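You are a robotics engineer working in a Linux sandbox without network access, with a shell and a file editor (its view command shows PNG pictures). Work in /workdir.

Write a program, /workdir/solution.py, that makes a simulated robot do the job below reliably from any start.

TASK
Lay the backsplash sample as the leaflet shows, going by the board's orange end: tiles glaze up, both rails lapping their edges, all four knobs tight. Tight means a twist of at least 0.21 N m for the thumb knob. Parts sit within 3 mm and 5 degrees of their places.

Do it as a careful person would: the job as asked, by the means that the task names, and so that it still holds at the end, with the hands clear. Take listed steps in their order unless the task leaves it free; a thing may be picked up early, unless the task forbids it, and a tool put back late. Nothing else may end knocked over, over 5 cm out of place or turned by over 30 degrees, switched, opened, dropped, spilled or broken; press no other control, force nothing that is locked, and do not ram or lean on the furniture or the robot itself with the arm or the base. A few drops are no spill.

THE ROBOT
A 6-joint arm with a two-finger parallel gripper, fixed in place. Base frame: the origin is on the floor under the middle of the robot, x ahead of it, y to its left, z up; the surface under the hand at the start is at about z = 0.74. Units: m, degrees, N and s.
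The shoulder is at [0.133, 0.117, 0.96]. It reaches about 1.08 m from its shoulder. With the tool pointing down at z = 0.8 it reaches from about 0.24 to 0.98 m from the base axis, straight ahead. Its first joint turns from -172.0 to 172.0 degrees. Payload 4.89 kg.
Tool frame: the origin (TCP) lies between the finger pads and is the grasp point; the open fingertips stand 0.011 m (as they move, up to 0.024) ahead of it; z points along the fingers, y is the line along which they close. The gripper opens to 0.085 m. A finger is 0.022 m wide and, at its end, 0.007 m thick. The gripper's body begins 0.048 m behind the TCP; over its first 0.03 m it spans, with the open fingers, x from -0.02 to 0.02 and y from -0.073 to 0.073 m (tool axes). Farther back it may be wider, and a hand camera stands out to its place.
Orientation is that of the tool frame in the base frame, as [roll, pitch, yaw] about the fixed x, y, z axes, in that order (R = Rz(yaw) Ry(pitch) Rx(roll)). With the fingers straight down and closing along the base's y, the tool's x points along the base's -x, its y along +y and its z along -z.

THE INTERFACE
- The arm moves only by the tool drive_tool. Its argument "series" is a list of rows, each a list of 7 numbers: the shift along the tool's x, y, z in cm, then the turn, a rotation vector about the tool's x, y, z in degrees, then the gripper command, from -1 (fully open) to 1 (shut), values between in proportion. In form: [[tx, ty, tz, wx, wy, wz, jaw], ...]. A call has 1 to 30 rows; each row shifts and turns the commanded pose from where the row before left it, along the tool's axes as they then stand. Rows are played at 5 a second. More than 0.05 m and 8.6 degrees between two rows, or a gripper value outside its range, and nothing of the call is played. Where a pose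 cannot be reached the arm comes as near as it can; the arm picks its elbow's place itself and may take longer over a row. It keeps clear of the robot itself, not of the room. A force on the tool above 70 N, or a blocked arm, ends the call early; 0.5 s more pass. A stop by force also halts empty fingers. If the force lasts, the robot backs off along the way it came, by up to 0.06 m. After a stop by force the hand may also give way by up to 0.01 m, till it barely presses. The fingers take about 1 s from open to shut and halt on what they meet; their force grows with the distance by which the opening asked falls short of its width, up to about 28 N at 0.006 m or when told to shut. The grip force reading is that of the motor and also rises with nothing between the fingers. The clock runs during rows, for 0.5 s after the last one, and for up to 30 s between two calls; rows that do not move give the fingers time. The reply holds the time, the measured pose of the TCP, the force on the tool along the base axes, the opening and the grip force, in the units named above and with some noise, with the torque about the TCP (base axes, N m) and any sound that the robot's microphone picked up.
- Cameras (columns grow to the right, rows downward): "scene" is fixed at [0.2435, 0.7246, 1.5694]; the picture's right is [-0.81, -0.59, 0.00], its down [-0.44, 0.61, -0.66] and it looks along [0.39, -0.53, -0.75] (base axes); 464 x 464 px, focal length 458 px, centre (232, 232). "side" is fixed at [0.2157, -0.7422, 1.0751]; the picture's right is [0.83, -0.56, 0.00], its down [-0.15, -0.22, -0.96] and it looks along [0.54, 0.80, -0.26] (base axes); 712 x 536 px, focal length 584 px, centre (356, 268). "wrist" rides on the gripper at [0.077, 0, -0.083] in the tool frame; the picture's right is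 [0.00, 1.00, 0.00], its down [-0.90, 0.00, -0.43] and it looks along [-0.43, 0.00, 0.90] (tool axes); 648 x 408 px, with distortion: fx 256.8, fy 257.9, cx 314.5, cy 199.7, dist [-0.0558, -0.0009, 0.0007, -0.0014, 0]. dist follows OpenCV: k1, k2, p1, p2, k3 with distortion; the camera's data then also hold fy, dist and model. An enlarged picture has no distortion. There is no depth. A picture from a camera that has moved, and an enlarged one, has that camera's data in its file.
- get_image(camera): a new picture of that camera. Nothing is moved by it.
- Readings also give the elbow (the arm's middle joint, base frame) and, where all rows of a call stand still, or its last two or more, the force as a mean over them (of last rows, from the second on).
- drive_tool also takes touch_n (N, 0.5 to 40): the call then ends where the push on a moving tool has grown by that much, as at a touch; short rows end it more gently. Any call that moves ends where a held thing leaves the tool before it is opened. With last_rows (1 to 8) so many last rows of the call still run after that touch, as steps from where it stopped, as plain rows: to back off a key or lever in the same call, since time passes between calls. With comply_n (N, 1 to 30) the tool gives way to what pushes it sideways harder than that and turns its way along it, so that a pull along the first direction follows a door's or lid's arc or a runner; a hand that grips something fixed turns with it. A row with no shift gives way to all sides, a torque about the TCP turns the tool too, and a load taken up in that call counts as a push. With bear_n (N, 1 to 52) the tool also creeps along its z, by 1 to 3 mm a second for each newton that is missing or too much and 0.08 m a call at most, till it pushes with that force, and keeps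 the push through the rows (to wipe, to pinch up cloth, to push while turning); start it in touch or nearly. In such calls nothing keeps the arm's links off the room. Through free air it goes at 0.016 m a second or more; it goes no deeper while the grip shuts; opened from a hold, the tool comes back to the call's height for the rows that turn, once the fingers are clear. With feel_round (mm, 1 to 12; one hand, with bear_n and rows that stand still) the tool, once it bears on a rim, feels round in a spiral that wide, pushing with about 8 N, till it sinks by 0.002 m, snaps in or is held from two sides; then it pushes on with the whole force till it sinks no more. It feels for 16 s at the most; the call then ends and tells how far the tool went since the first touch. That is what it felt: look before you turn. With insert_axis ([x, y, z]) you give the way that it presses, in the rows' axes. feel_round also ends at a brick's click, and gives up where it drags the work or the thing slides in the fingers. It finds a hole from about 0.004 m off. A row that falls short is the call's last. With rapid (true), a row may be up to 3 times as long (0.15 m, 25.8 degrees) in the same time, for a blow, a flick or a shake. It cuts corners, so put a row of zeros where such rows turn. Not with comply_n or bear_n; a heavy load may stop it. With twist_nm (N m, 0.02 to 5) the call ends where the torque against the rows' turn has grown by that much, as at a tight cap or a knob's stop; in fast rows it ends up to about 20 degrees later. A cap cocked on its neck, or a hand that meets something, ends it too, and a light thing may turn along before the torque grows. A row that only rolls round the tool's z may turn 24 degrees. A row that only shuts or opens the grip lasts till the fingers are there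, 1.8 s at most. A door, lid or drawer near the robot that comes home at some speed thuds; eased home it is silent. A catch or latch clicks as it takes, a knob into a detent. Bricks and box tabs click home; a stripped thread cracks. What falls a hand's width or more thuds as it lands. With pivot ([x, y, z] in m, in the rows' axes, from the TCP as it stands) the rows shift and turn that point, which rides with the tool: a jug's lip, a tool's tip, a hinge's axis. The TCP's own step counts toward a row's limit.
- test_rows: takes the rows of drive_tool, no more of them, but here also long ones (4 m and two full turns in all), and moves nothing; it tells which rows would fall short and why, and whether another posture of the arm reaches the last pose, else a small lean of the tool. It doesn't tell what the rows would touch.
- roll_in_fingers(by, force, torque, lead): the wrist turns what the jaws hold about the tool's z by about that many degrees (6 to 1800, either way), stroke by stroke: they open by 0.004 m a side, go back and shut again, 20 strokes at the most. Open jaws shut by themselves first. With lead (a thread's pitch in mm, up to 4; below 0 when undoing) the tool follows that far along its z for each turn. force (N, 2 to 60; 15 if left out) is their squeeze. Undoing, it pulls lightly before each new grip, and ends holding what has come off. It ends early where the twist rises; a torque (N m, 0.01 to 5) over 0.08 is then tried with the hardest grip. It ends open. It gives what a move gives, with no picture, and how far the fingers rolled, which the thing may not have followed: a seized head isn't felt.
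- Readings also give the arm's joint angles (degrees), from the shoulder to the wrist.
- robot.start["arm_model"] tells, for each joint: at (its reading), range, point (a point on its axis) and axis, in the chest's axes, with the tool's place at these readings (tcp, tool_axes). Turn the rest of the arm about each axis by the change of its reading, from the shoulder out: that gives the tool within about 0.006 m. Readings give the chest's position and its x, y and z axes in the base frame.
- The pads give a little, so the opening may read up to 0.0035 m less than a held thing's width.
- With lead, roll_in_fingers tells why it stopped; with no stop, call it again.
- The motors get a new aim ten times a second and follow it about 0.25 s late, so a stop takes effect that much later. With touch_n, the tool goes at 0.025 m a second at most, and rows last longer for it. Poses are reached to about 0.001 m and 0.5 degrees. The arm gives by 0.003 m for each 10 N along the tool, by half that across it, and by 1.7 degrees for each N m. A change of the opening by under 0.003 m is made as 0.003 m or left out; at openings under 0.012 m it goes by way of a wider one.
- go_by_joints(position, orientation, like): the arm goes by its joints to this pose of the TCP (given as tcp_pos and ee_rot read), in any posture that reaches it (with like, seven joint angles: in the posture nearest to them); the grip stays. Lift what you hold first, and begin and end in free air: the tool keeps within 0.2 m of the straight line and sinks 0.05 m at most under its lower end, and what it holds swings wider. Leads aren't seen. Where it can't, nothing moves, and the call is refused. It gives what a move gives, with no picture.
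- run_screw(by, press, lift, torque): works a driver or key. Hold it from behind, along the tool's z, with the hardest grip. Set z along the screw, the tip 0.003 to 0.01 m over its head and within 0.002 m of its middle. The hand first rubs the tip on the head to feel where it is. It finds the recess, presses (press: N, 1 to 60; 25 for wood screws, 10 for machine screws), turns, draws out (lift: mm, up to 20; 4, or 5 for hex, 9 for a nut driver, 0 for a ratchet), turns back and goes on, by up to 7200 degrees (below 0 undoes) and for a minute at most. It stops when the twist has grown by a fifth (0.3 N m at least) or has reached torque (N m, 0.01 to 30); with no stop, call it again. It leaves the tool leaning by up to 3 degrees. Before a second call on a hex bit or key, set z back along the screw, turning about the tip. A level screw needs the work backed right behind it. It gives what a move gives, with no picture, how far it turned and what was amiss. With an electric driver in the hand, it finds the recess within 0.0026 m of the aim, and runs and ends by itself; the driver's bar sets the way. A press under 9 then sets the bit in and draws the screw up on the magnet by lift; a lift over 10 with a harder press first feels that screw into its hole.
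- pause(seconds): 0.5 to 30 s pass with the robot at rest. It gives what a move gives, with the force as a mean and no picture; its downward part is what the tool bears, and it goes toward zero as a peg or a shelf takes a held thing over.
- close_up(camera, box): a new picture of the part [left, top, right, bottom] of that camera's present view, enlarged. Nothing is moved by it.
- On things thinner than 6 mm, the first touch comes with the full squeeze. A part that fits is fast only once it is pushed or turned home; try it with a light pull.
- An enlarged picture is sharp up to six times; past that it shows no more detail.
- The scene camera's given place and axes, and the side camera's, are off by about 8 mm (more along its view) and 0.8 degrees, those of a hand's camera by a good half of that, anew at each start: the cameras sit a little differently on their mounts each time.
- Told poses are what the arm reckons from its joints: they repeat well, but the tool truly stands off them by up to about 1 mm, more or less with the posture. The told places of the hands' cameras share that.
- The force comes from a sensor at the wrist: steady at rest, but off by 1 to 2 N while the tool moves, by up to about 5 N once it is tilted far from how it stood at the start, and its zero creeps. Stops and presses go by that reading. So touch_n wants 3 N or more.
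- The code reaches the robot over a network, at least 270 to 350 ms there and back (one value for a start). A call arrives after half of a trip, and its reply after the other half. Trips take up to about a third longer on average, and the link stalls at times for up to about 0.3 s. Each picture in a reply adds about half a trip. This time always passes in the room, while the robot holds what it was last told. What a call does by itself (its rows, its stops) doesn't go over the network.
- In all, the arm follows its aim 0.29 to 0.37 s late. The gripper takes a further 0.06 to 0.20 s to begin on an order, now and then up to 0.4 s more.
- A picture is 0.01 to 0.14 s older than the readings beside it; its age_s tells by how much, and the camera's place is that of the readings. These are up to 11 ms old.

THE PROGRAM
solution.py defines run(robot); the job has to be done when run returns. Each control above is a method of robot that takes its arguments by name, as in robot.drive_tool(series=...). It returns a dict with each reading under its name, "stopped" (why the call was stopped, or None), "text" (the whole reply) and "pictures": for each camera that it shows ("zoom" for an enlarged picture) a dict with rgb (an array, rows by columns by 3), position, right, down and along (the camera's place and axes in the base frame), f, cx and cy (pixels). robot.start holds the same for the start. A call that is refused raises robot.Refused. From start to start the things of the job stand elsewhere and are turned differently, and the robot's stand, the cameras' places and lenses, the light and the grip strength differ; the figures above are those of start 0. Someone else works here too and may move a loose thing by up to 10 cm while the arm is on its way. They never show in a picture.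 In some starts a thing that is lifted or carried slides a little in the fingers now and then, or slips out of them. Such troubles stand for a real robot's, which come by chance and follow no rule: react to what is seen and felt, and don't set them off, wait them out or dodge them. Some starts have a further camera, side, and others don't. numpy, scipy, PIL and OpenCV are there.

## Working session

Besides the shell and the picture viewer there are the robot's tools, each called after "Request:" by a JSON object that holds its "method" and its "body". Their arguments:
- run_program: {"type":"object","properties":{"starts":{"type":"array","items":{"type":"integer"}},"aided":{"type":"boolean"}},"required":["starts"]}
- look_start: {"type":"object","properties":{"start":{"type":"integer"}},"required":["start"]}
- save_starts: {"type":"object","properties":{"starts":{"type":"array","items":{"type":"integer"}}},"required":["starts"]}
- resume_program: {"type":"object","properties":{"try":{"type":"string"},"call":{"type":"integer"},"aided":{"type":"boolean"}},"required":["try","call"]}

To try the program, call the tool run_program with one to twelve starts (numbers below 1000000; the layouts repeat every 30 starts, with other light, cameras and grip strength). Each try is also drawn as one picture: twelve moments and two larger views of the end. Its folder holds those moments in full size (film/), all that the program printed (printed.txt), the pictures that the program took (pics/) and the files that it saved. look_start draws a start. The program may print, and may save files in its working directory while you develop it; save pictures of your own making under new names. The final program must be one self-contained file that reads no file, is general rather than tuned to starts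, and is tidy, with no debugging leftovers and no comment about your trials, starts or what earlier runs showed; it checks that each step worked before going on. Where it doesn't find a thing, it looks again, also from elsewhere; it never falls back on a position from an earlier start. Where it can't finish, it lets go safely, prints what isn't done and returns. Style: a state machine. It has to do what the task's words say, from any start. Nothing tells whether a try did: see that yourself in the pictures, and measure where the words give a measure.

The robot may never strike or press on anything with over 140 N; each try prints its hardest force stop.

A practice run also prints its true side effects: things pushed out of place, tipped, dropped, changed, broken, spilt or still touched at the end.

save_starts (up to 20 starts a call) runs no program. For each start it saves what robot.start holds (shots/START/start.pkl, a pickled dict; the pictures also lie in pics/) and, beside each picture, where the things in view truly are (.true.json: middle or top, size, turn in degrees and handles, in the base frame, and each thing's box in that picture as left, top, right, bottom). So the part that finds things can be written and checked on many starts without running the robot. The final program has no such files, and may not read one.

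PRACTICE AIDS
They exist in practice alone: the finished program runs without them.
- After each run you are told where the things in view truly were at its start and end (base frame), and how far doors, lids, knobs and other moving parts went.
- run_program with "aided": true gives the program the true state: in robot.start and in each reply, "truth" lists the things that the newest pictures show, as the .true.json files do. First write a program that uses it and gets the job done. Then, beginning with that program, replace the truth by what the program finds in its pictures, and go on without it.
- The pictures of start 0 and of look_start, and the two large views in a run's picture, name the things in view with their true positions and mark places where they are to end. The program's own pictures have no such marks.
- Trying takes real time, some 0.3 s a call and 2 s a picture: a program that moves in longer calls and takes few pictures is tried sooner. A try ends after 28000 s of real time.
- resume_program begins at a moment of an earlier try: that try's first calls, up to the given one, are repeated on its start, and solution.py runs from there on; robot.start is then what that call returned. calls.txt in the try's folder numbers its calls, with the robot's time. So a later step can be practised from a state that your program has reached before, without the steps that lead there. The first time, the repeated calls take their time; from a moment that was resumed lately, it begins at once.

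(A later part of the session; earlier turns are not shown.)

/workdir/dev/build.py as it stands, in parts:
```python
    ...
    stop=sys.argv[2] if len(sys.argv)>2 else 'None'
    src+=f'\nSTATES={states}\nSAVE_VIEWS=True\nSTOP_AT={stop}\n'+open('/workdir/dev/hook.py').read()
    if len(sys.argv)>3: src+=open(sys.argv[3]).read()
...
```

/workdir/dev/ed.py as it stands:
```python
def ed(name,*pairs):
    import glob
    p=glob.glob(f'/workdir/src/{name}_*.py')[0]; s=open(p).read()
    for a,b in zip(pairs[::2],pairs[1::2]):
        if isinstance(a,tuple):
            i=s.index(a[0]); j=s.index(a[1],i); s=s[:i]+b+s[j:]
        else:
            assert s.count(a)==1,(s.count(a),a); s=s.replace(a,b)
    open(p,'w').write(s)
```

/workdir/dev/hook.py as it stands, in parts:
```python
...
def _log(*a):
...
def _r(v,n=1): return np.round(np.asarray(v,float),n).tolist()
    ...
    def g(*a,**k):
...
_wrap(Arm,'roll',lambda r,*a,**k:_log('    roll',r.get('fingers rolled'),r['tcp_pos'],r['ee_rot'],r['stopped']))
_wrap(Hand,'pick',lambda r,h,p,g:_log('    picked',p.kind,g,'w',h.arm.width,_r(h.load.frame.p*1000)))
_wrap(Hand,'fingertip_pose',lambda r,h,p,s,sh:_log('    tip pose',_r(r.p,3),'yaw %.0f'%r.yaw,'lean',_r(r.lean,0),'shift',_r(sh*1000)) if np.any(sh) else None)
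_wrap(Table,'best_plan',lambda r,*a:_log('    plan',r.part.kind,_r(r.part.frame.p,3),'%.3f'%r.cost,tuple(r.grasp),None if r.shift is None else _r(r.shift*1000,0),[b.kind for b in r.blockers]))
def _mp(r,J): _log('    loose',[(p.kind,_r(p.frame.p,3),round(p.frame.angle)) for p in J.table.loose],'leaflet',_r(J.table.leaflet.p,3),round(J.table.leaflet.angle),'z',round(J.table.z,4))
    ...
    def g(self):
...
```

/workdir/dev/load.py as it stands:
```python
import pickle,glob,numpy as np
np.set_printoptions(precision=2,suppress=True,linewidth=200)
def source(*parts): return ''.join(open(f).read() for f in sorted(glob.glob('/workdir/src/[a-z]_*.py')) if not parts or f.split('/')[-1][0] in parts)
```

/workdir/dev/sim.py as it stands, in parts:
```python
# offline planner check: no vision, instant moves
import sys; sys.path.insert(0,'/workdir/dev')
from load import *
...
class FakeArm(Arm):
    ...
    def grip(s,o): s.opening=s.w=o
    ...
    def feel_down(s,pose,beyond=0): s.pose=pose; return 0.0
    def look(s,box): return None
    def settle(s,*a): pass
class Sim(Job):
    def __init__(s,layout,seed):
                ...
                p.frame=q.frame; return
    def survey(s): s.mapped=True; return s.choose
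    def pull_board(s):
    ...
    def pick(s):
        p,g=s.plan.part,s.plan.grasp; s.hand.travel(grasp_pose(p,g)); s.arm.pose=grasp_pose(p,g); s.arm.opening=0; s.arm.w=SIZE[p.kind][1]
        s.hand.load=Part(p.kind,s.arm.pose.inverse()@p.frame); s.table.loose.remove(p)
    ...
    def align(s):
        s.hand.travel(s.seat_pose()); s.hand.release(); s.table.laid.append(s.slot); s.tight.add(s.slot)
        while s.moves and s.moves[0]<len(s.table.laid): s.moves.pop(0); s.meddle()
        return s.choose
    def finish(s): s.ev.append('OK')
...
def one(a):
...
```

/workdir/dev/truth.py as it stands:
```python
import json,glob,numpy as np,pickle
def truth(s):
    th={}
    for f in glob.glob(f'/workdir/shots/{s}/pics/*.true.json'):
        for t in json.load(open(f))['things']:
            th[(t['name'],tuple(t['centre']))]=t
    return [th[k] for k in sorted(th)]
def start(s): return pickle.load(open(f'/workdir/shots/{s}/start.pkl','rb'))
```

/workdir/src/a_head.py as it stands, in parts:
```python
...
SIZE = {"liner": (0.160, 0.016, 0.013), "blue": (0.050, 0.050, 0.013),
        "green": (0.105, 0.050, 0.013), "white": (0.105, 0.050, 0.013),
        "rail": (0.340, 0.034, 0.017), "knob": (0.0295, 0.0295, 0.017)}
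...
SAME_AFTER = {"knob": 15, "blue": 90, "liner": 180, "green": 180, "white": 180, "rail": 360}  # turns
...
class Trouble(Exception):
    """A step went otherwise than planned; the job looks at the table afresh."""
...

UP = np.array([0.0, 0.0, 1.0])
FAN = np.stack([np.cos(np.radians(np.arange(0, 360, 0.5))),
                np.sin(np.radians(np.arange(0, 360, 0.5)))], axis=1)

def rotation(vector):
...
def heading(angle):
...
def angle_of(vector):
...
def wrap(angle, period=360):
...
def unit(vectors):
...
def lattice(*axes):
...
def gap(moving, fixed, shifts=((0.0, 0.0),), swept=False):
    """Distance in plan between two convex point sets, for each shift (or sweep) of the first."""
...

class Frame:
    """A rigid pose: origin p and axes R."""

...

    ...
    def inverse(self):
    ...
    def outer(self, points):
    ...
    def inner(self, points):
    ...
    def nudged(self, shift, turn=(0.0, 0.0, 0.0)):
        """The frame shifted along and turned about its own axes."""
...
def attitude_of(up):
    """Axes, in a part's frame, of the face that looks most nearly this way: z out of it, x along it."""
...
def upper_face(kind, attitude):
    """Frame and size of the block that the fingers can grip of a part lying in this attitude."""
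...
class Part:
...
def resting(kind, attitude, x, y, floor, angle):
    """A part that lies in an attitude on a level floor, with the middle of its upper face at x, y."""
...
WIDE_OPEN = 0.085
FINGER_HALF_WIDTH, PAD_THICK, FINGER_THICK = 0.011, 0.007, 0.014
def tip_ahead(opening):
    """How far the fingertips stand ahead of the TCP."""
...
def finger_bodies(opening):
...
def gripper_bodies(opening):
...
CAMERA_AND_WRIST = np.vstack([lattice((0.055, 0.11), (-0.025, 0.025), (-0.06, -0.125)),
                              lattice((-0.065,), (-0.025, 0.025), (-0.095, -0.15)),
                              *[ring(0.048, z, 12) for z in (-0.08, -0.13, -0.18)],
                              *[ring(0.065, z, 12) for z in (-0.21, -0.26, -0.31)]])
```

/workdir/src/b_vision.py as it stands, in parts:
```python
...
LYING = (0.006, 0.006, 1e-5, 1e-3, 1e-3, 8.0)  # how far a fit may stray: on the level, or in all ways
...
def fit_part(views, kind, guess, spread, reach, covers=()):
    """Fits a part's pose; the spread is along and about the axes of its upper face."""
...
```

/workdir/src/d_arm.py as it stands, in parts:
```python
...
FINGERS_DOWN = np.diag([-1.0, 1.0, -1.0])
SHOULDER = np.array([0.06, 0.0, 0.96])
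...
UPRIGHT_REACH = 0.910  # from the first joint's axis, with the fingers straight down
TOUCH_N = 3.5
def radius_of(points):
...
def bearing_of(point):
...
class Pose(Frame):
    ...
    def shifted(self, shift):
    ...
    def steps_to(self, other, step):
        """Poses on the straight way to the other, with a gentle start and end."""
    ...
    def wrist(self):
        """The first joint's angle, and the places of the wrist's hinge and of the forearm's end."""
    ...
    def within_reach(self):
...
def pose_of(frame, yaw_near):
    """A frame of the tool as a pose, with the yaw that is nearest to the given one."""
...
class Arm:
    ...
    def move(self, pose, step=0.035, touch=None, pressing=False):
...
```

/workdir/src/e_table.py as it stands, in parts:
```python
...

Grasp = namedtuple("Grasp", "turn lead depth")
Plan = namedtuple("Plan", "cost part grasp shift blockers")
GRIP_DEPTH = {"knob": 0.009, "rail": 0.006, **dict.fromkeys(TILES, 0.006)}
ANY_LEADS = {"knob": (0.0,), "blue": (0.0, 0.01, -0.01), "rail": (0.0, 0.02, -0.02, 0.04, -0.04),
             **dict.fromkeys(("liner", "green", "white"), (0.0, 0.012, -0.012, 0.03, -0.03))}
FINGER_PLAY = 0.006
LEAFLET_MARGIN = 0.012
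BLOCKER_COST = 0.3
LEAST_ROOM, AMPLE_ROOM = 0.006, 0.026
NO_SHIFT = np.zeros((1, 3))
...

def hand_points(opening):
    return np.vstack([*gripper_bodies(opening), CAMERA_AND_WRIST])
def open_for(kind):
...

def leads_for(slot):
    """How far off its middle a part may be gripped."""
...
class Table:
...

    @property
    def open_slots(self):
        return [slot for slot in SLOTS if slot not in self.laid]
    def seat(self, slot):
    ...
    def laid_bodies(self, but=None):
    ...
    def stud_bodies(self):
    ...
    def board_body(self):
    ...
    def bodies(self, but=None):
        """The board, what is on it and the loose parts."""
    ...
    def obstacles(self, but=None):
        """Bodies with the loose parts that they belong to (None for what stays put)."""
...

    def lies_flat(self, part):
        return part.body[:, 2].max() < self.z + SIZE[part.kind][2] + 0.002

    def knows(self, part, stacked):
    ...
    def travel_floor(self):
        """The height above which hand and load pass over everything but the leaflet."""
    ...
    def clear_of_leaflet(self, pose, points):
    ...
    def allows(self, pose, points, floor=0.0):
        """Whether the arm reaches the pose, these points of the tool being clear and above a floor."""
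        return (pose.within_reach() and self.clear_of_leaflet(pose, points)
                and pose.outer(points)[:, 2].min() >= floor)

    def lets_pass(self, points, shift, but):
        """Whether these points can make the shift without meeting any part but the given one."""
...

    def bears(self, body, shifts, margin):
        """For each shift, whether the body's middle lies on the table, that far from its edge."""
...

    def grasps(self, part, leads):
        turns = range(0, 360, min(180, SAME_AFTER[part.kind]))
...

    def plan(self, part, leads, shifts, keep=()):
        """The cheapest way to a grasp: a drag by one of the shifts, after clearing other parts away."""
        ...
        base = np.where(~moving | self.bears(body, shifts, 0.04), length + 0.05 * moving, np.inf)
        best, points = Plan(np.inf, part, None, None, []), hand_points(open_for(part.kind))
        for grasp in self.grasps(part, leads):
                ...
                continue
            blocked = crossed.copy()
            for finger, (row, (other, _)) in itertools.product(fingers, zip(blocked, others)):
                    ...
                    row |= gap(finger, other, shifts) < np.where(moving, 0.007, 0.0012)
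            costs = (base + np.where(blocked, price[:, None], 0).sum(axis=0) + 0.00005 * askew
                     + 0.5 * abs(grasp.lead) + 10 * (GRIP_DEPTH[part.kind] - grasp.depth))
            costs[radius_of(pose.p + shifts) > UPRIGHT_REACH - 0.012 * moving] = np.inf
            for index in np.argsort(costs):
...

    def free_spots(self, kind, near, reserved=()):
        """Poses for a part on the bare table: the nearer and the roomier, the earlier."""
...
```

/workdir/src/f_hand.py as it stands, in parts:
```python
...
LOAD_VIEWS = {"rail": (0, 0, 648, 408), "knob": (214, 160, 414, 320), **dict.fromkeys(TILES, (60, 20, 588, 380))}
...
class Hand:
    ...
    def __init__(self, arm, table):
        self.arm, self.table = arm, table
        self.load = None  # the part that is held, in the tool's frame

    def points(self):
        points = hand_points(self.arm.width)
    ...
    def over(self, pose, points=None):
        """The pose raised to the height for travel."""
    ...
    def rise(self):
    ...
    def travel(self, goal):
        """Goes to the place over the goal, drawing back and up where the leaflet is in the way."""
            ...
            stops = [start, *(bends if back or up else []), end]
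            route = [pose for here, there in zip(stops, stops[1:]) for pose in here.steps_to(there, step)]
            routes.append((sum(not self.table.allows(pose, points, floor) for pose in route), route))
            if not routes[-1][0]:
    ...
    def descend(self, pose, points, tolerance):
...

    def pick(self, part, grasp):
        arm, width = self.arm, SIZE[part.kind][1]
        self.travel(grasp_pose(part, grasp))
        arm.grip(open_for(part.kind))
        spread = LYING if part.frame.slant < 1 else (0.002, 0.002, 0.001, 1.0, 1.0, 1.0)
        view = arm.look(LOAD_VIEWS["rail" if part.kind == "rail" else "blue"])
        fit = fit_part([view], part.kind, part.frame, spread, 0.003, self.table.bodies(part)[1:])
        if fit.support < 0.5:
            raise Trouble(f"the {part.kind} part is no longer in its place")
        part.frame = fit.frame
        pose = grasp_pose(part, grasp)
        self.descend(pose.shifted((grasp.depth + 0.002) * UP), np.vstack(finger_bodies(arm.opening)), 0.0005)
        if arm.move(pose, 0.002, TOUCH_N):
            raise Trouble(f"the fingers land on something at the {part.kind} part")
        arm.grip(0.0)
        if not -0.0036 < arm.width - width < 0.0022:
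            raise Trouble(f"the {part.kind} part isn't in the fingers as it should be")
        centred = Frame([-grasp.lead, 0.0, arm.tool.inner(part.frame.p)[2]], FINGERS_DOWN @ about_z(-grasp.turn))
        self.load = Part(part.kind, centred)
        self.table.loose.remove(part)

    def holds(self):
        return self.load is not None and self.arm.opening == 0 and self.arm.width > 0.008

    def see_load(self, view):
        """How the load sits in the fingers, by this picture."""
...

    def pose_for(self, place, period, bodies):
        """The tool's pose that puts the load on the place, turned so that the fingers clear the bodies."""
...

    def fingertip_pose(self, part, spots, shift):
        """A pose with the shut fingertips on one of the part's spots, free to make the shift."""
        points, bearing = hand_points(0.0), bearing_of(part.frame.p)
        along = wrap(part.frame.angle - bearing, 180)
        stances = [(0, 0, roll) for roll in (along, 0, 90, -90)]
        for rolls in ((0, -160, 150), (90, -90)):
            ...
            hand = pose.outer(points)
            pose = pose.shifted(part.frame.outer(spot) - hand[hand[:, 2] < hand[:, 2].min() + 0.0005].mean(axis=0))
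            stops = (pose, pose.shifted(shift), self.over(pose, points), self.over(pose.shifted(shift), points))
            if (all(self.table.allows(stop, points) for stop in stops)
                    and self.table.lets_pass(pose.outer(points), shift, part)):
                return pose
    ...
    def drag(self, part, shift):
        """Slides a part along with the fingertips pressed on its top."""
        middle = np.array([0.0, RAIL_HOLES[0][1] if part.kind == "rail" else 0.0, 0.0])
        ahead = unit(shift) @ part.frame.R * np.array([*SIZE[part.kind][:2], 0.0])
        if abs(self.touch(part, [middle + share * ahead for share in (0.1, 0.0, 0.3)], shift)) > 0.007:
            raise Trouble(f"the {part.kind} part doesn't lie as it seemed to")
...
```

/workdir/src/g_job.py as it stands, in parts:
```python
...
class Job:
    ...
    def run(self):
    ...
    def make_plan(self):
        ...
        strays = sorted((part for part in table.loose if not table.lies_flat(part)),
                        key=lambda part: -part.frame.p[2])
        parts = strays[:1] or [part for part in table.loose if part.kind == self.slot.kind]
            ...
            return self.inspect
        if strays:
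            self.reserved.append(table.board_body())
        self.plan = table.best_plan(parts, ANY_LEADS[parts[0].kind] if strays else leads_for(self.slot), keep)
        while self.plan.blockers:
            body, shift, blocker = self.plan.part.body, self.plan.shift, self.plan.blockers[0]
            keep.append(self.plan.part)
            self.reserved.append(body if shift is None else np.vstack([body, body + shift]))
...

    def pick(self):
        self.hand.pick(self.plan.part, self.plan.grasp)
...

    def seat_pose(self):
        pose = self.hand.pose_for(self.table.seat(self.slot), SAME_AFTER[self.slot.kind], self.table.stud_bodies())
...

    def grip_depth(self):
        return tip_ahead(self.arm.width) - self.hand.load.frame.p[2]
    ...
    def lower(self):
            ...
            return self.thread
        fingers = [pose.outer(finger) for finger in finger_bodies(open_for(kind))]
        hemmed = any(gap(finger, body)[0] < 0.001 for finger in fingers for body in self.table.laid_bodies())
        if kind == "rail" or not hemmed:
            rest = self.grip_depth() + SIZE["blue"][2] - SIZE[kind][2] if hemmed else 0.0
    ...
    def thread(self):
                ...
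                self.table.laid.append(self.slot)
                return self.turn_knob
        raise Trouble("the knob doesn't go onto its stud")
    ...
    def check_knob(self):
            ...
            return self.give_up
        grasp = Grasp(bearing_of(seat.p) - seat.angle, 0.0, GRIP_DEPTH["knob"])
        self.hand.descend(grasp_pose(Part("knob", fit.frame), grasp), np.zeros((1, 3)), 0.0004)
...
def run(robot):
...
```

View /tmp/m.png

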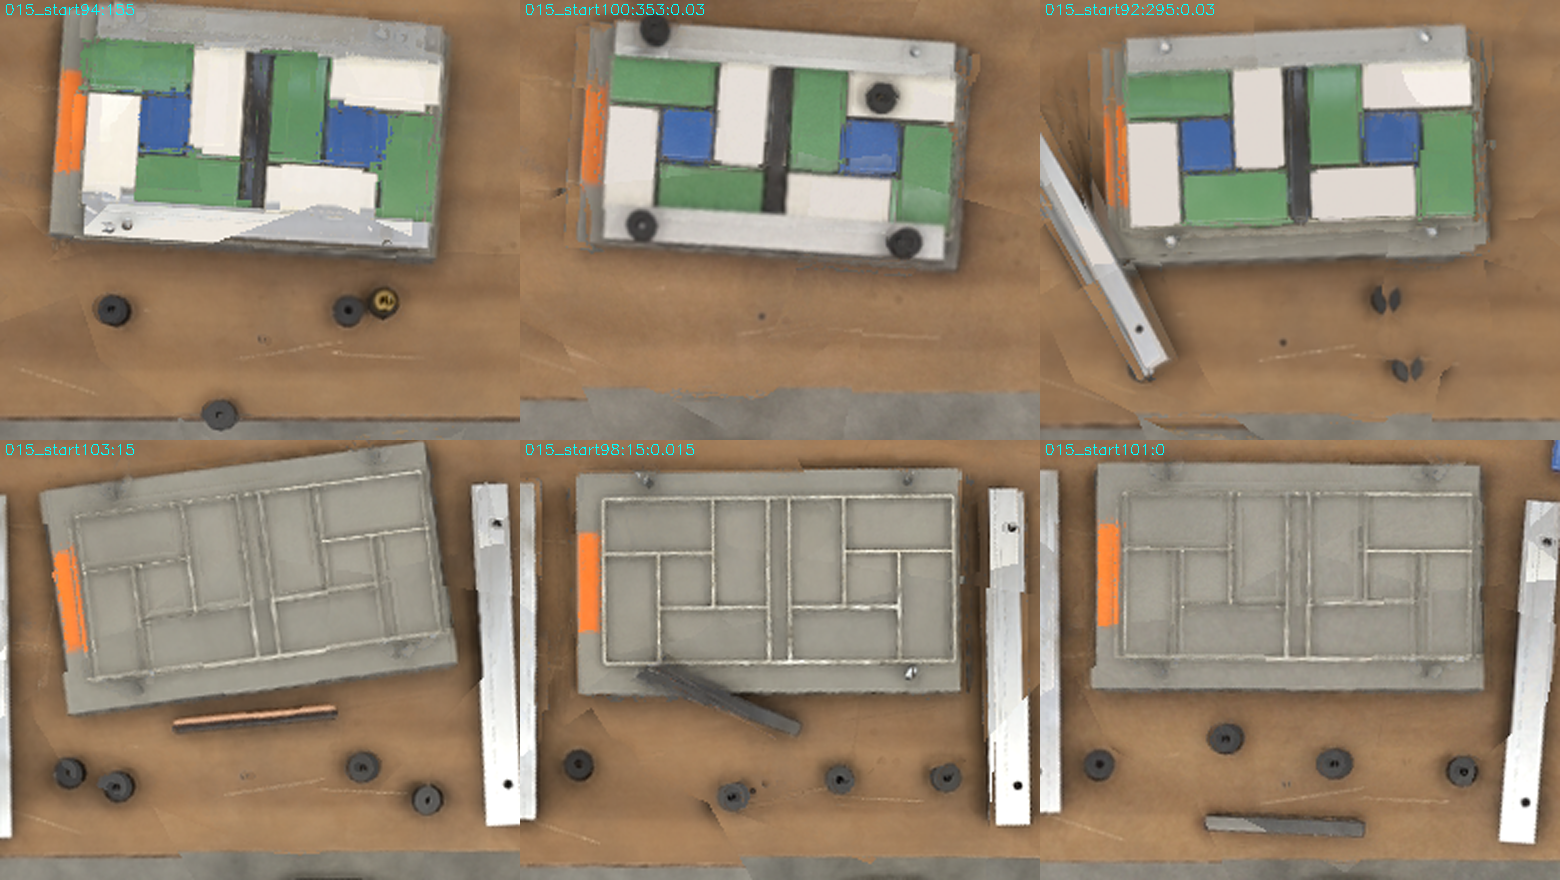

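```bash
cd /workdir && cat > /tmp/e1.py <<'E'
import sys; sys.path.insert(0,'/workdir/dev')
from ed import ed
ed('a',
'''UP = np.array([0.0, 0.0, 1.0])
''','''UP = np.array([0.0, 0.0, 1.0])
UPRIGHT = np.eye(3)
''',
'''class Frame:
''','''def below(points, z):
    """What is lower than z of a convex point set."""
    low, high = points[points[:, 2] < z][:, None], points[points[:, 2] >= z][None]
    cuts = low + (high - low) * ((z - low[..., 2:]) / (high - low)[..., 2:])
    return np.vstack([low[:, 0], cuts.reshape(-1, 3)])


class Frame:
''',
('''    @property
    def on_end(self):''','''    @property
    def top(self):'''),'',
)
ed('e',
('Grasp = namedtuple','ANY_LEADS'),
'''# A grasp's tool frame and its attitude, in which the part is to be set down, are in the part's frame.
Grasp = namedtuple("Grasp", "tool width opening attitude cost")
Plan = namedtuple("Plan", "cost part grasp shift blockers")

GRIP_DEPTH, SHALLOW_DEPTHS, LEANING_DEPTH = 0.006, (0.0045, 0.0033), 0.0105
''',
'FINGER_PLAY = 0.006\n','FINGER_PLAY, WIDE_PLAY = 0.006, 0.016\n',
('def hand_points(opening)','def leads_for'),
'''def hand_bodies(opening):
    return [*gripper_bodies(opening), CAMERA_AND_WRIST]


def hand_points(opening):
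    return np.vstack(hand_bodies(opening))


def turns_for(kind, attitude):
    """The ways round in which the fingers can close on a part's upper face."""
    return range(0, 360, min(180, SAME_AFTER[kind]) if attitude[2, 2] else 180)


def straight_grasps(kind, attitude, leads, shallow=False):
    """Grasps square to the upper face, led off its middle toward the camera."""
    face, (length, width, height) = upper_face(kind, attitude)
    depth, play = (height / 2 + 0.003, FINGER_PLAY + 0.002) if kind == "knob" else (GRIP_DEPTH, FINGER_PLAY)
    choices = itertools.product(turns_for(kind, attitude), leads, (depth, *(SHALLOW_DEPTHS if shallow else ())))
    return [Grasp(face.nudged(np.zeros(3), turn * UP) @ Frame([-lead, 0.0, tip_ahead(width) - reach], FINGERS_DOWN),
                  width, width + play, attitude, 0.5 * abs(lead) + 10 * (depth - reach))
            for turn, lead, reach in choices if abs(lead) < length / 2]


def turning_grasps(part):
    """Leaning grasps for a quarter turn about the fingers' line: upright if that does it, else on end."""
    lean = 45 if SIZE[part.kind][0] > 0.1 else 55  # a short part on end leaves the camera little room
    for lying in (UPRIGHT, part.attitude):
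        face, (_, width, _) = upper_face(part.kind, lying)
        grasps = []
        for turn in turns_for(part.kind, lying):
            corner = face.nudged(-LEANING_DEPTH * UP, turn * UP)
            tool = (corner @ Frame(np.zeros(3), FINGERS_DOWN @ rotation([0.0, lean, 0.0]))).nudged(
                [FINGER_HALF_WIDTH, 0.0, -tip_ahead(width)])
            _, across, ahead = (part.frame @ tool).R[2]
            if ahead < -0.4 and abs(across) < 0.4:
                attitude = UPRIGHT if lying is UPRIGHT else corner.R @ rotation([0.0, 90.0, 0.0])
                grasps.append(Grasp(tool, width, min(WIDE_OPEN, width + WIDE_PLAY), attitude, abs(across)))
        if grasps:
            break
    return grasps


def grasp_pose(part, grasp):
    tool = part.frame @ grasp.tool
    return pose_of(tool, bearing_of(tool.p))


def askew(pose):
    """How far the wrist is rolled from its middle."""
    return abs(pose.yaw - bearing_of(pose.p))


''',
'''    def lies_flat(self, part):
        return part.body''','''    def lies_flat(self, part):
        """Whether a part lies on the bare table, the right way up."""
        return part.upright and part.body''',
'''        return (pose.within_reach() and self.clear_of_leaflet(pose, points)
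                and pose.outer(points)[:, 2].min() >= floor)
''','''        return (pose.within_reach() and self.clear_of_leaflet(pose, points)
                and pose.outer(points)[:, 2].min() >= floor and pose.wrist()[1][2] > self.z + WRIST_ROOM)
''',
'LEAFLET_MARGIN = 0.012\n','LEAFLET_MARGIN, WRIST_ROOM = 0.012, 0.11\n',
('    def lets_pass(self','    def bears'),
'''    def lets_pass(self, pose, opening, but=None, shift=NO_SHIFT[0]):
        """Whether the hand can come down to the pose and make the shift, meeting no part but the given one."""
        for body, piece in itertools.product(self.bodies(but), hand_bodies(opening)):
            low = below(pose.outer(piece), body[:, 2].max() + 0.002)
            if len(low) and gap(low, body, [shift], swept=True)[0] < 0.001:
                return False
        return True

    def has_room(self, pose, opening, but=None):
        return self.allows(pose, hand_points(opening), self.z + 0.0005) and self.lets_pass(pose, opening, but)

    def turning_grasp(self, part):
        """The best grasp with room for it that brings an upset part nearer to upright, if there is one."""
        choices = [(grasp_pose(part, grasp), grasp) for grasp in ([] if part.upright else turning_grasps(part))]
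        choices.sort(key=lambda choice: choice[1].cost + 0.0005 * askew(choice[0]))
        return next((grasp for pose, grasp in choices if self.has_room(pose, grasp.opening, part)), None)

''',
('    def grasps(self, part','    def plan('),'',
('        best, points = Plan(','            blocked = crossed'),
'''        best = Plan(np.inf, part, None, None, [])
        for grasp in straight_grasps(part.kind, part.attitude, leads, not self.lies_flat(part)):
            pose, points = grasp_pose(part, grasp), hand_points(grasp.opening)
            fingers = [pose.outer(finger[finger[:, 2] > 0]) for finger in finger_bodies(grasp.opening)]
            if askew(pose) > 135 or np.vstack(fingers)[:, 2].min() < self.z + 0.001:
                continue
''',
'''            costs = (base + np.where(blocked, price[:, None], 0).sum(axis=0) + 0.00005 * askew
                     + 0.5 * abs(grasp.lead) + 10 * (GRIP_DEPTH[part.kind] - grasp.depth))
''','''            costs = base + np.where(blocked, price[:, None], 0).sum(axis=0) + 0.00005 * askew(pose) + grasp.cost
''',
('    def free_spots(','\n\n'),'@@@',
)
s=open('/workdir/src/e_table.py').read()
s=s[:s.index('@@@')]+'''    def free_spots(self, part, attitude, reserved=()):
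        """The part set down on the bare table in an attitude: the nearer and the roomier, the earlier."""
        places = lattice(np.arange(0.3, 1.0, 0.012), np.arange(-0.8, 0.96, 0.012), (0.0,))
        places = places[(radius_of(places) < UPRIGHT_REACH - 0.03) & (radius_of(places) > 0.4)]
        spots, present = [], angle_of(part.frame.R @ attitude[:, 1]) - 90
        for angle in range(0, 360, 15 if part.kind == "rail" else 45):
            body, free = resting(part.kind, attitude, 0.0, 0.0, self.z, angle).body, places
            for corner in body[::max(1, len(body) // 8)]:
                free = free[self.bears(corner[None], free, 0.015)]
            room = np.full(len(free), AMPLE_ROOM)
            for other in [other for other, _ in self.obstacles()] + list(reserved):
                room = np.minimum(room, gap(body, other, free))
                free, room = free[room > LEAST_ROOM], room[room > LEAST_ROOM]
            costs = (np.linalg.norm(free[:, :2] - part.frame.p[:2], axis=1) + 30 * (AMPLE_ROOM - room)
                     + 0.0005 * abs(wrap(angle - present)))
            spots += [(cost, x, y, angle) for cost, (x, y, _) in zip(costs, free)]
        return (resting(part.kind, attitude, x, y, self.z, angle) for _, x, y, angle in sorted(spots))


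'''
open('/workdir/src/e_table.py','w').write(s)
ed('f',
'''        self.load = None  # the part that is held, in the tool's frame
''','''        self.load = None  # the part that is held, in the tool's frame
        self.grasp = None
''',
'''            route = [pose for here, there in zip(stops, stops[1:]) for pose in here.steps_to(there, step)]
''','''            route = [self.over(pose, points) for here, there in zip(stops, stops[1:])
                     for pose in here.steps_to(there, step)]
''',
('    def pick(self','    def holds'),
'''    def pick(self, part, grasp):
        """Grips a part; over one that lies flat, a last picture corrects the aim."""
        arm = self.arm
        self.travel(grasp_pose(part, grasp))
        arm.grip(grasp.opening)
        if part.upright:
            spread = LYING if part.frame.slant < 1 else (0.002, 0.002, 0.001, 1.0, 1.0, 1.0)
            view = arm.look(LOAD_VIEWS["rail" if part.kind == "rail" else "blue"])
            fit = fit_part([view], part.kind, part.frame, spread, 0.003, self.table.bodies(part)[1:])
            if fit.support < 0.5:
                raise Trouble(f"the {part.kind} part is no longer in its place")
            part.frame = fit.frame
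        pose, fingers = grasp_pose(part, grasp), np.vstack(finger_bodies(grasp.opening))
        self.descend(pose.shifted((part.body[:, 2].max() + 0.002 - pose.outer(fingers)[:, 2].min()) * UP),
                     fingers, 0.0005)
        if arm.move(pose, 0.002, TOUCH_N):
            raise Trouble(f"the fingers land on something at the {part.kind} part")
        arm.grip(0.0)
        if not -0.0036 < arm.width - grasp.width < 0.0022:
            raise Trouble(f"the {part.kind} part isn't in the fingers as it should be")
        self.load, self.grasp = Part(part.kind, grasp.tool.inverse()), grasp
        self.load.frame.p[2] = arm.tool.inner(part.frame.p)[2]
        self.table.loose.remove(part)

''',
('    def pose_for(self','    def fingertip_pose'),
'''    def pose_for(self, place):
        """The tool's pose that puts the load on the place; None if the arm can't get there."""
        pose, points = pose_of(place @ self.load.frame.inverse(), bearing_of(place.p)), self.points()
        return pose if all(self.table.allows(stop, points) for stop in (pose, self.over(pose))) else None

    def release(self):
        self.arm.grip(max(self.arm.width + FINGER_PLAY, self.grasp.opening))
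        self.load = None

    def park(self, reserved=()):
        """Sets the load down on a free spot of the table. Tells whether there was one."""
        table, load, taken = self.table, Part(self.load.kind, self.arm.tool @ self.load.frame), []
        for spot in table.free_spots(load, self.grasp.attitude, reserved):
            pose = self.pose_for(spot.frame)
            if (pose is None or any(np.linalg.norm(spot.frame.p - other) < 0.1 for other in taken)
                    or not table.has_room(pose, self.grasp.opening)
                    or not spot.upright and table.turning_grasp(spot) is None):
                continue
            self.travel(pose)
            if (self.arm.feel_down(pose) or 0.0) > 0.008 and len(taken) < 2:
                taken.append(spot.frame.p)
                continue
            self.release()
            spot.measured = not spot.upright
            table.loose.append(spot)
            self.rise()
            return True
        return False

''',
'''        points, bearing = hand_points(0.0), bearing_of(part.frame.p)
        along = wrap(part.frame.angle - bearing, 180)
''','''        points, top, bearing = hand_points(0.0), part.top, bearing_of(part.frame.p)
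        along = wrap(top.angle - bearing, 180)
''',
'part.frame.outer(spot) - hand','top.outer(spot) - hand',
'self.table.lets_pass(pose.outer(points), shift, part)','self.table.lets_pass(pose, 0.0, part, shift)',
'''RAIL_HOLES[0][1] if part.kind == "rail" else 0.0, 0.0])
        ahead = unit(shift) @ part.frame.R * np.array([*SIZE[part.kind][:2], 0.0])
''','''RAIL_HOLES[0][1] if part.kind == "rail" and part.upright else 0.0, 0.0])
        ahead = unit(shift) @ part.top.R * upper_face(part.kind, part.attitude)[1] * [1, 1, 0]
''')
ed('g',
'''        if strays:
            self.reserved.append(table.board_body())
''','''        if strays:
            self.reserved.append(table.board_body())
            self.plan = Plan(0.0, strays[0], table.turning_grasp(strays[0]), None, [])
            if self.plan.grasp is not None:
                return self.pick
''',
'''key=lambda part: -part.frame.p[2])''','''key=lambda part: -part.body[:, 2].max())''',
('    def seat_pose(self','    def grip_depth'),
'''    def fingers_meet(self, pose, bodies):
        """Whether the fingers, as they open at the pose, are over any of the bodies."""
        fingers = [pose.outer(finger) for finger in finger_bodies(self.hand.grasp.opening)]
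        return any(gap(finger, body)[0] < 0.001 for finger in fingers for body in bodies)

    def seat_pose(self):
        poses = [self.hand.pose_for(self.table.seat(self.slot).nudged(np.zeros(3), turn * UP))
                 for turn in range(0, 360, SAME_AFTER[self.slot.kind])]
        poses = [pose for pose in poses if pose is not None and not self.fingers_meet(pose, self.table.stud_bodies())]
        if not poses:
            raise Trouble(f"the {self.slot.kind} part can't be laid with this grip")
        return min(poses, key=askew)

''',
('        fingers = [pose.outer(finger) for finger in finger_bodies(open_for(kind))]','        if kind == "rail" or not hemmed'),
'''        hemmed = self.fingers_meet(pose, self.table.laid_bodies())
''',
('        grasp = Grasp(bearing_of(seat.p)','        return self.turn_knob'),
'''        poses = [grasp_pose(Part("knob", fit.frame), grasp) for grasp in straight_grasps("knob", UPRIGHT, (0.0,))]
        self.hand.descend(min(poses, key=askew), np.zeros((1, 3)), 0.0004)
''')
E
python /tmp/e1.py && grep -n "open_for\|GRIP_DEPTH\|grasp\.\(depth\|lead\|turn\)" src/*.py; python - <<'E'
import re
s=open('/workdir/dev/sim.py').read()
s=s.replace("s.arm.w=SIZE[p.kind][1]","s.arm.w=g.width; s.hand.grasp=g")
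s=s.replace("        while s.moves and s.moves[0]","        while s.moves and s.moves[0]")
s=s.replace("s.hand.travel(s.seat_pose()); s.hand.release();","""s.hand.travel(s.seat_pose()); s.hand.release()
        if UPSET and s.slot not in s.upset_done and s.rng.random()<UPSET and s.upset_one(): return s.choose
        s.upset_done.add(s.slot);""")
s=s.replace("    def survey(s)","""    def upset_one(s):
        T,k=s.table,s.slot.kind; s.upset_done.add(s.slot)
        for _ in range(300):
            ups={'knob':[-UP,heading(0)],'liner':[-UP,heading(90),heading(270)],'rail':[-UP,heading(90)]}.get(k,[-UP])
            q=resting(k,attitude_of(ups[s.rng.integers(len(ups))]),*(T.board.p[:2]+s.rng.uniform(-.45,.45,2)),T.z,s.rng.uniform(0,360))
            if all(gap(q.body,b)[0]>.002 for b,_ in T.obstacles()) and all(T.bears(c[None],NO_SHIFT,0.0)[0] for c in q.body) and radius_of(q.frame.p)<.9:
                T.loose.append(q); s.ev.append('U'+k[0]); return True
    def survey(s)""")
s=s.replace("s.ev=[]","s.ev=[]; s.upset_done=set()").replace("class Sim(Job)","import os; UPSET=float(os.environ.get('UPSET',0))\nclass Sim(Job)")
open('/workdir/dev/sim.py','w').write(s)
s=open('/workdir/dev/hook.py').read()
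s=s.replace("p.kind,g,'w'","p.kind,_r(g.tool.p*1000),'up',_r(g.attitude[:,2]),'w'").replace("tuple(r.grasp)","_r(r.grasp.tool.p*1000)")
open('/workdir/dev/hook.py','w').write(s)
E
time python dev/sim.py 0 1
```

```text
src/e_table.py:9:GRIP_DEPTH, SHALLOW_DEPTHS, LEANING_DEPTH = 0.006, (0.0045, 0.0033), 0.0105
src/e_table.py:37:    depth, play = (height / 2 + 0.003, FINGER_PLAY + 0.002) if kind == "knob" else (GRIP_DEPTH, FINGER_PLAY)
2
(0, 0) Pr db dg OK   10
(1, 0) Pw db Pr db OK   12
(2, 0) db db dw OK   4
(3, 0) db OK   3
(4, 0) db Pw db OK   7
(5, 0) pull Pg db Pw db dg dw OK   11
(6, 0) pull db Pg db dw OK   5
(7, 0) db Pw db dg dw OK   7
(8, 0) db OK   3
(9, 0) db db dg dw OK   5
(10, 0) db OK   3
(11, 0) db OK   2
(12, 0) Pg db Pw db dw OK   7
(13, 0) db dw OK   3
(14, 0) db OK   2
(15, 0) db dr OK   4
(16, 0) db db OK   4
(17, 0) db dw OK   3
(18, 0) Pw db dg dw OK   5
(19, 0) pull db Pr Pw db dw OK   8
(20, 0) db OK   3
(21, 0) db Pw db dw dr OK   7
(22, 0) pull db Pw db dg dw dr OK   8
(23, 0) db OK   3
(24, 0) db dw OK   3
(25, 0) db Pw db dg dw OK   7
(26, 0) db dw OK   4
(27, 0) db db OK   4
(28, 0) db db dg dr OK   5
(29, 0) Pr db dw OK   5
real	1m20.546s
user	2m37.224s
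sys	0m0.480s
```

```bash
cd /workdir && time UPSET=0.25 timeout 560 python dev/sim.py 0 1
```

```text
2
(0, 0) Ub Pb Pb Pb Pr db dg Uk Pk Pk OK   21
(1, 0) Pw db Pr db Ug Pg Pg Uk Pk OK   22
(2, 0) Pg Uw Pw Pw dw Uk Pk Pk Uk Pk Pk OK   21
(3, 0) Ub Pb Pb db Ug Pg Pg Ug Pg Pg OK   18
(4, 0) db Pw db Ug Pg Pg Ug Pg Pg OK   14
(5, 0) Uw Pw Pw Uw Pw Pw dw Ur Pr Pr Pr OK 4  27
(6, 0) Pg Uw Pw Pw dw Uw Pw Pw Uk Pk Pk OK 3  26
(7, 0) Pg Pg Pg dg Uw Pw Pw dw Uk Pk Pk OK 6  30
(8, 0) Pb db Uw Pw Pw Uw Pw Pw Uk Pk Pk OK   30
(9, 0) Pb db dg Uw Pw Pw dw Ur Pr Pr Pr OK 10  35
(10, 0) Uw Pw Pw Uw Pw Pw Ur Pr Pr Uk Pk OK 19  37
(11, 0) Pg Pg Uw Pw Pw Uk Pk Pk Pk Uk Pk OK 8  63
(12, 0) Uw Pw Pw Pw dw Uw Pw Pw Ur Pr Pr OK 8  38
(13, 0) Pg dw Uw dw Pw Pw Ur Pr Pr Uk Pk OK   40
(14, 0) Ub Pb Pb Pb db Uw Pw Pw Uw Pw Pw OK 5  27
(15, 0) Pg Ug Pg Pg Uw Pw Pw dr Uk Pk Pk OK 2  35
(16, 0) db db Ug Pg Pg Uw Pw Pw Uk Pk OK   28
(17, 0) Ug Pg Pg Ug Pg Pg dw Uk Pk Pk Pk OK   33
(18, 0) Pw Pw Pw Ur Pr Pr Uk Pk Pk Uk Pk OK 16  57
(19, 0) Uw Pw Pw dw Uw dw Pw Pw Uk Pk Pk OK 5  47
(20, 0) Pg Ug Pg Pg Pg Uw Pw Pw Pw Uk Pk OK 2  48
(21, 0) dw Uw Pw Pw dr Ur Pr Pr Uk Pk Pk OK 2  55
(22, 0) dw Ur Pr Pr dr Ur Pr Pr Uk Pk Pk OK 14  37
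(23, 0) db Ug Pg Pg Ur Pr Pr OK 11  30
(24, 0) Pb Pb Pb db dw Ur Pr Pr Uk Pk Pk OK 6  32
(25, 0) Uw Pw Pw dw Uk Pk Pk Pk Uk Pk Pk OK   34
(26, 0) db Ug Pg Pg Uw Pw Pw dw Uw Pw Pw OK 3  25
(27, 0) db db Uw Pw Pw OK   10
(28, 0) Pg Pg dg Uw Pw Pw Pw dr Uk Pk Pk OK 1  29
(29, 0) dw Uw Pw Pw Ur Pr Pr Pr Uk Pk Pk OK 10  31
real	8m12.894s
user	14m58.165s
sys	0m1.740s
```

```bash
cd /workdir && cat > /tmp/d2.py <<'E'
import os,sys; os.environ['UPSET']='0.25'; sys.path.insert(0,'/workdir/dev')
from sim import *
import sim,traceback
f=FakeArm.follow
def g(s,poses,*a,**k):
    b=[i for i,p in enumerate(poses) if not p.within_reach()]
    if b:
        p=poses[b[len(b)//2]]; first,_,fore=p.wrist()
        print([x.name for x in traceback.extract_stack()[-4:-1]],b,len(poses),'len %.3f'%np.linalg.norm(fore-SHOULDER),'roll %.0f'%(p.yaw-first),'r %.2f'%radius_of(p.p),p.p,p.lean,'from',s.pose.p,s.pose.lean,'to',poses[-1].p,poses[-1].lean)
    return f(s,poses,*a,**k)
FakeArm.follow=g
for l in map(int,sys.argv[1:]): J=Sim(l,0); J.run()
E
python /tmp/d2.py 10 18 & python /tmp/d2.py 22 29; wait
```

```text
['park', 'rise', 'move'] [4, 5, 6, 7, 8, 9, 10, 11, 12, 13, 14] 15 len 0.836 roll 113 r 0.85 [ 0.87 -0.27  1.06] [ 43.47 -11.65] from [ 0.87 -0.27  0.92] [ 43.47 -11.65] to [ 0.87 -0.27  1.12] [ 43.47 -11.65]
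['run', 'pick', 'travel'] [0, 1, 52] 53 len 0.821 roll 114 r 0.81 [ 0.83 -0.25  1.12] [ 43.47 -11.65] from [ 0.87 -0.27  1.12] [ 43.47 -11.65] to [ 0.88 -0.23  1.12] [-43.47  11.65]
['park', 'rise', 'move'] [12, 13, 14] 15 len 0.819 roll 103 r 0.85 [ 0.91 -0.11  1.12] [ 43.47 -11.65] from [ 0.91 -0.11  0.92] [ 43.47 -11.65] to [ 0.91 -0.11  1.12] [ 43.47 -11.65]
['run', 'pick', 'travel'] [42, 43, 44] 45 len 0.858 roll -103 r 0.84 [ 0.9  -0.07  1.12] [-43.47  11.65] from [ 0.91 -0.11  1.12] [ 43.47 -11.65] to [ 0.91 -0.07  1.12] [-43.47  11.65]
['park', 'park', 'travel'] [1, 2, 3, 4] 23 len 0.819 roll -103 r 0.86 [ 0.91 -0.07  0.97] [-43.47  11.65] from [ 0.91 -0.07  0.92] [-43.47  11.65] to [ 0.89 -0.09  0.83] [ 43.47 -11.65]
['run', 'pick', 'travel'] [18] 19 len 0.812 roll 77 r 0.87 [0.88 0.3  0.81] [-44.4   -7.33] from [0.89 0.17 0.84] [0. 0.] to [0.88 0.3  0.81] [-44.4   -7.33]
['park', 'park', 'travel'] [1, 2, 3, 4] 19 len 0.813 roll 77 r 0.87 [0.88 0.3  0.82] [-44.4   -7.33] from [0.88 0.3  0.77] [-44.4   -7.33] to [0.88 0.27 0.97] [43.47 11.65]
['park', 'rise', 'move'] [7, 8, 9, 10, 11, 12, 13, 14] 15 len 0.833 roll 107 r 0.87 [0.88 0.27 1.09] [43.47 11.65] from [0.88 0.27 0.92] [43.47 11.65] to [0.88 0.27 1.12] [43.47 11.65]
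['run', 'pick', 'travel'] [0, 46, 47, 48] 49 len 0.850 roll -99 r 0.85 [0.85 0.31 1.12] [-43.47 -11.65] from [0.88 0.27 1.12] [43.47 11.65] to [0.87 0.31 1.12] [-43.47 -11.65]
['park', 'park', 'travel'] [3, 4] 54 len 0.814 roll -99 r 0.86 [0.87 0.31 0.97] [-43.47 -11.65] from [0.87 0.31 0.92] [-43.47 -11.65] to [0.86 0.3  0.83] [ -0. -45.]
['run', 'pick', 'travel'] [40] 41 len 0.815 roll 121 r 0.85 [0.77 0.47 0.89] [31.82 31.82] from [0.74 0.5  0.89] [-31.82 -31.82] to [0.77 0.47 0.89] [31.82 31.82]
['run', 'pick', 'travel'] [40] 41 len 0.821 roll 124 r 0.84 [ 0.88 -0.22  0.89] [45.  0.] from [ 0.88 -0.18  0.89] [-45.   0.] to [ 0.88 -0.22  0.89] [45.  0.]
['park', 'park', 'travel'] [1, 2, 3, 4] 19 len 0.814 roll 124 r 0.84 [ 0.88 -0.22  0.85] [45.  0.] from [ 0.88 -0.22  0.8 ] [45.  0.] to [ 0.88 -0.21  0.82] [-45.   0.]
['run', 'pick', 'travel'] [40] 41 len 0.820 roll 122 r 0.85 [ 0.89 -0.19  0.89] [45.  0.] from [ 0.89 -0.16  0.89] [-45.   0.] to [ 0.89 -0.19  0.89] [45.  0.]
['park', 'park', 'travel'] [1, 2, 3, 4] 19 len 0.814 roll 122 r 0.85 [ 0.89 -0.19  0.85] [45.  0.] from [ 0.89 -0.19  0.8 ] [45.  0.] to [ 0.89 -0.19  0.82] [-45.   0.]
['park', 'rise', 'move'] [11, 12, 13, 14] 15 len 0.829 roll -108 r 0.79 [ 0.83 -0.19  1.12] [-38.97  22.5 ] from [ 0.83 -0.19  0.92] [-38.97  22.5 ] to [ 0.83 -0.19  1.12] [-38.97  22.5 ]
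['run', 'pick', 'travel'] [0] 41 len 0.814 roll -108 r 0.77 [ 0.81 -0.19  1.12] [-38.97  22.5 ] from [ 0.83 -0.19  1.12] [-38.97  22.5 ] to [ 0.8  -0.23  1.12] [ 38.97 -22.5 ]
```

```bash
cd /workdir && cat > /tmp/e2.py <<'E'
import sys; sys.path.insert(0,'/workdir/dev')
from ed import ed
ed('e',
('    def has_room(self','    def turning_grasp'),
'''    def has_room(self, pose, opening, part):
        """Whether the hand can get to this pose at a part, and away from it again."""
        points = hand_points(opening)
        lift = max(self.travel_floor(), part.body[:, 2].max() + 0.007) - pose.outer(points)[:, 2].min()
        return (self.allows(pose, points, self.z + 0.0005) and self.allows(pose.shifted(lift * UP), points)
                and self.lets_pass(pose, opening, part))

''',
'''        places = places[(radius_of(places) < UPRIGHT_REACH - 0.03) & (radius_of(places) > 0.4)]
''','''        farthest = UPRIGHT_REACH - (0.03 if attitude[2, 2] > 0.5 else 0.12)
        places = places[(radius_of(places) < farthest) & (radius_of(places) > 0.4)]
''',
'def lets_pass(self, pose, opening, but=None, shift','def lets_pass(self, pose, opening, but, shift')
ed('f','table.has_room(pose, self.grasp.opening)','table.has_room(pose, self.grasp.opening, spot)')
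E
python /tmp/e2.py; python /tmp/d2.py 10 18 9 12 & python /tmp/d2.py 22 29 23 11; wait
```

```text
(no output)
```

```bash
cd /workdir && cat > dev/x_flip.py <<'E'

# dev only: upset some parts on purpose, then let the job deal with them
def _lean_grasps(part,lying,after):
    lean=45 if SIZE[part.kind][0]>0.1 else 55; face,(_,width,_)=upper_face(part.kind,lying); out=[]
    for turn in turns_for(part.kind,lying):
        corner=face.nudged(-LEANING_DEPTH*UP,turn*UP)
        tool=(corner@Frame(np.zeros(3),FINGERS_DOWN@rotation([0.,lean,0.]))).nudged([FINGER_HALF_WIDTH,0.,-tip_ahead(width)])
        _,across,ahead=(part.frame@tool).R[2]
        if ahead<-.4 and abs(across)<.05: out.append(Grasp(tool,width,min(WIDE_OPEN,width+WIDE_PLAY),corner.R@rotation([0.,90.,0.]) if after is None else after,0))
    return sorted(out,key=lambda g:askew(grasp_pose(part,g)))
def _flip(J,kind,up):
    T,H=J.table,J.hand
    ok=lambda p,l,a:[g for g in _lean_grasps(p,l,a) if T.has_room(grasp_pose(p,g),g.opening,p)]
    c=[p for p in T.loose if p.kind==kind and p.upright]; c.sort(key=lambda p:not ok(p,UPRIGHT,None))
    p=c[0]; J.plan=Plan(0,p,None,None,[]); J.inspect()
    if not ok(p,UPRIGHT,None):
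        pl=T.plan(p,ANY_LEADS[kind],NO_SHIFT)
        if pl.cost>.25: _log('cannot flip',kind); return
        H.pick(p,pl.grasp); H.park([p.body]); p=T.loose[-1]
        if not ok(p,UPRIGHT,None): _log('cannot flip 2',kind); return
    H.pick(p,ok(p,UPRIGHT,None)[0]); H.park(); p=T.loose[-1]
    if up is not None:
        a=attitude_of(np.array(up,float)); g=ok(p,a,a)
        if not g: _log('cannot flip 3',kind); return
        H.pick(p,g[0]); H.park(); p=T.loose[-1]
    _log('FLIPPED',kind,_r(p.frame.R[2]),_r(p.top.p,4),round(p.top.angle,1)); return p
_choose=Job.choose; _did=[]
def _ch(J):
    if not _did:
        _did.append(1); rng=np.random.default_rng(); D,S,S2=(0,0,-1),(0,1,0),(0,-1,0)
        pick=lambda *a:a[rng.integers(len(a))]
        todo=[('liner',pick(D,S,S2)),('knob',D),('knob',None),('rail',pick(D,S)),('blue',D),(pick('green','white'),pick(D,S))]
        done=[p for p in (_flip(J,*t) for t in todo) if p]
        for p in done:
            if hasattr(J,'upset'): J.upset.add(p.kind)
        if FORGET: J.mapped=False; return J.survey
        J.survey()
        for p in done:
            vs=[J.hand.look_at(p.frame.outer([e,0,0])) for e in ((-.12,.12) if p.kind=='rail' else (0,))]+[J.hand.look_at(p.frame.p,t) for t in (-70,70)]
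            _log('VIEWS',p.kind,[v.n for v in vs],_r(p.frame.R[2]),_r(p.top.p,4),round(p.top.angle,1))
    if J.mapped and all(J.table.lies_flat(p) for p in J.table.loose) and len(J.table.loose)+len(J.table.laid)==17: print('all flat'); return None
    return _choose(J)
_ch.__name__='choose'; Job.choose=_ch
FORGET=False
E
python dev/build.py dev None dev/x_flip.py
```

```text
['align', 'calibrate', 'check', 'check_knob', 'choose', 'drag', 'find_board', 'finish', 'give_up', 'inspect', 'lower', 'make_plan', 'map_parts', 'measure_board', 'park', 'pick', 'pull_board', 'recover', 'review', 'survey', 'thread', 'turn_knob']
1913 lines
```

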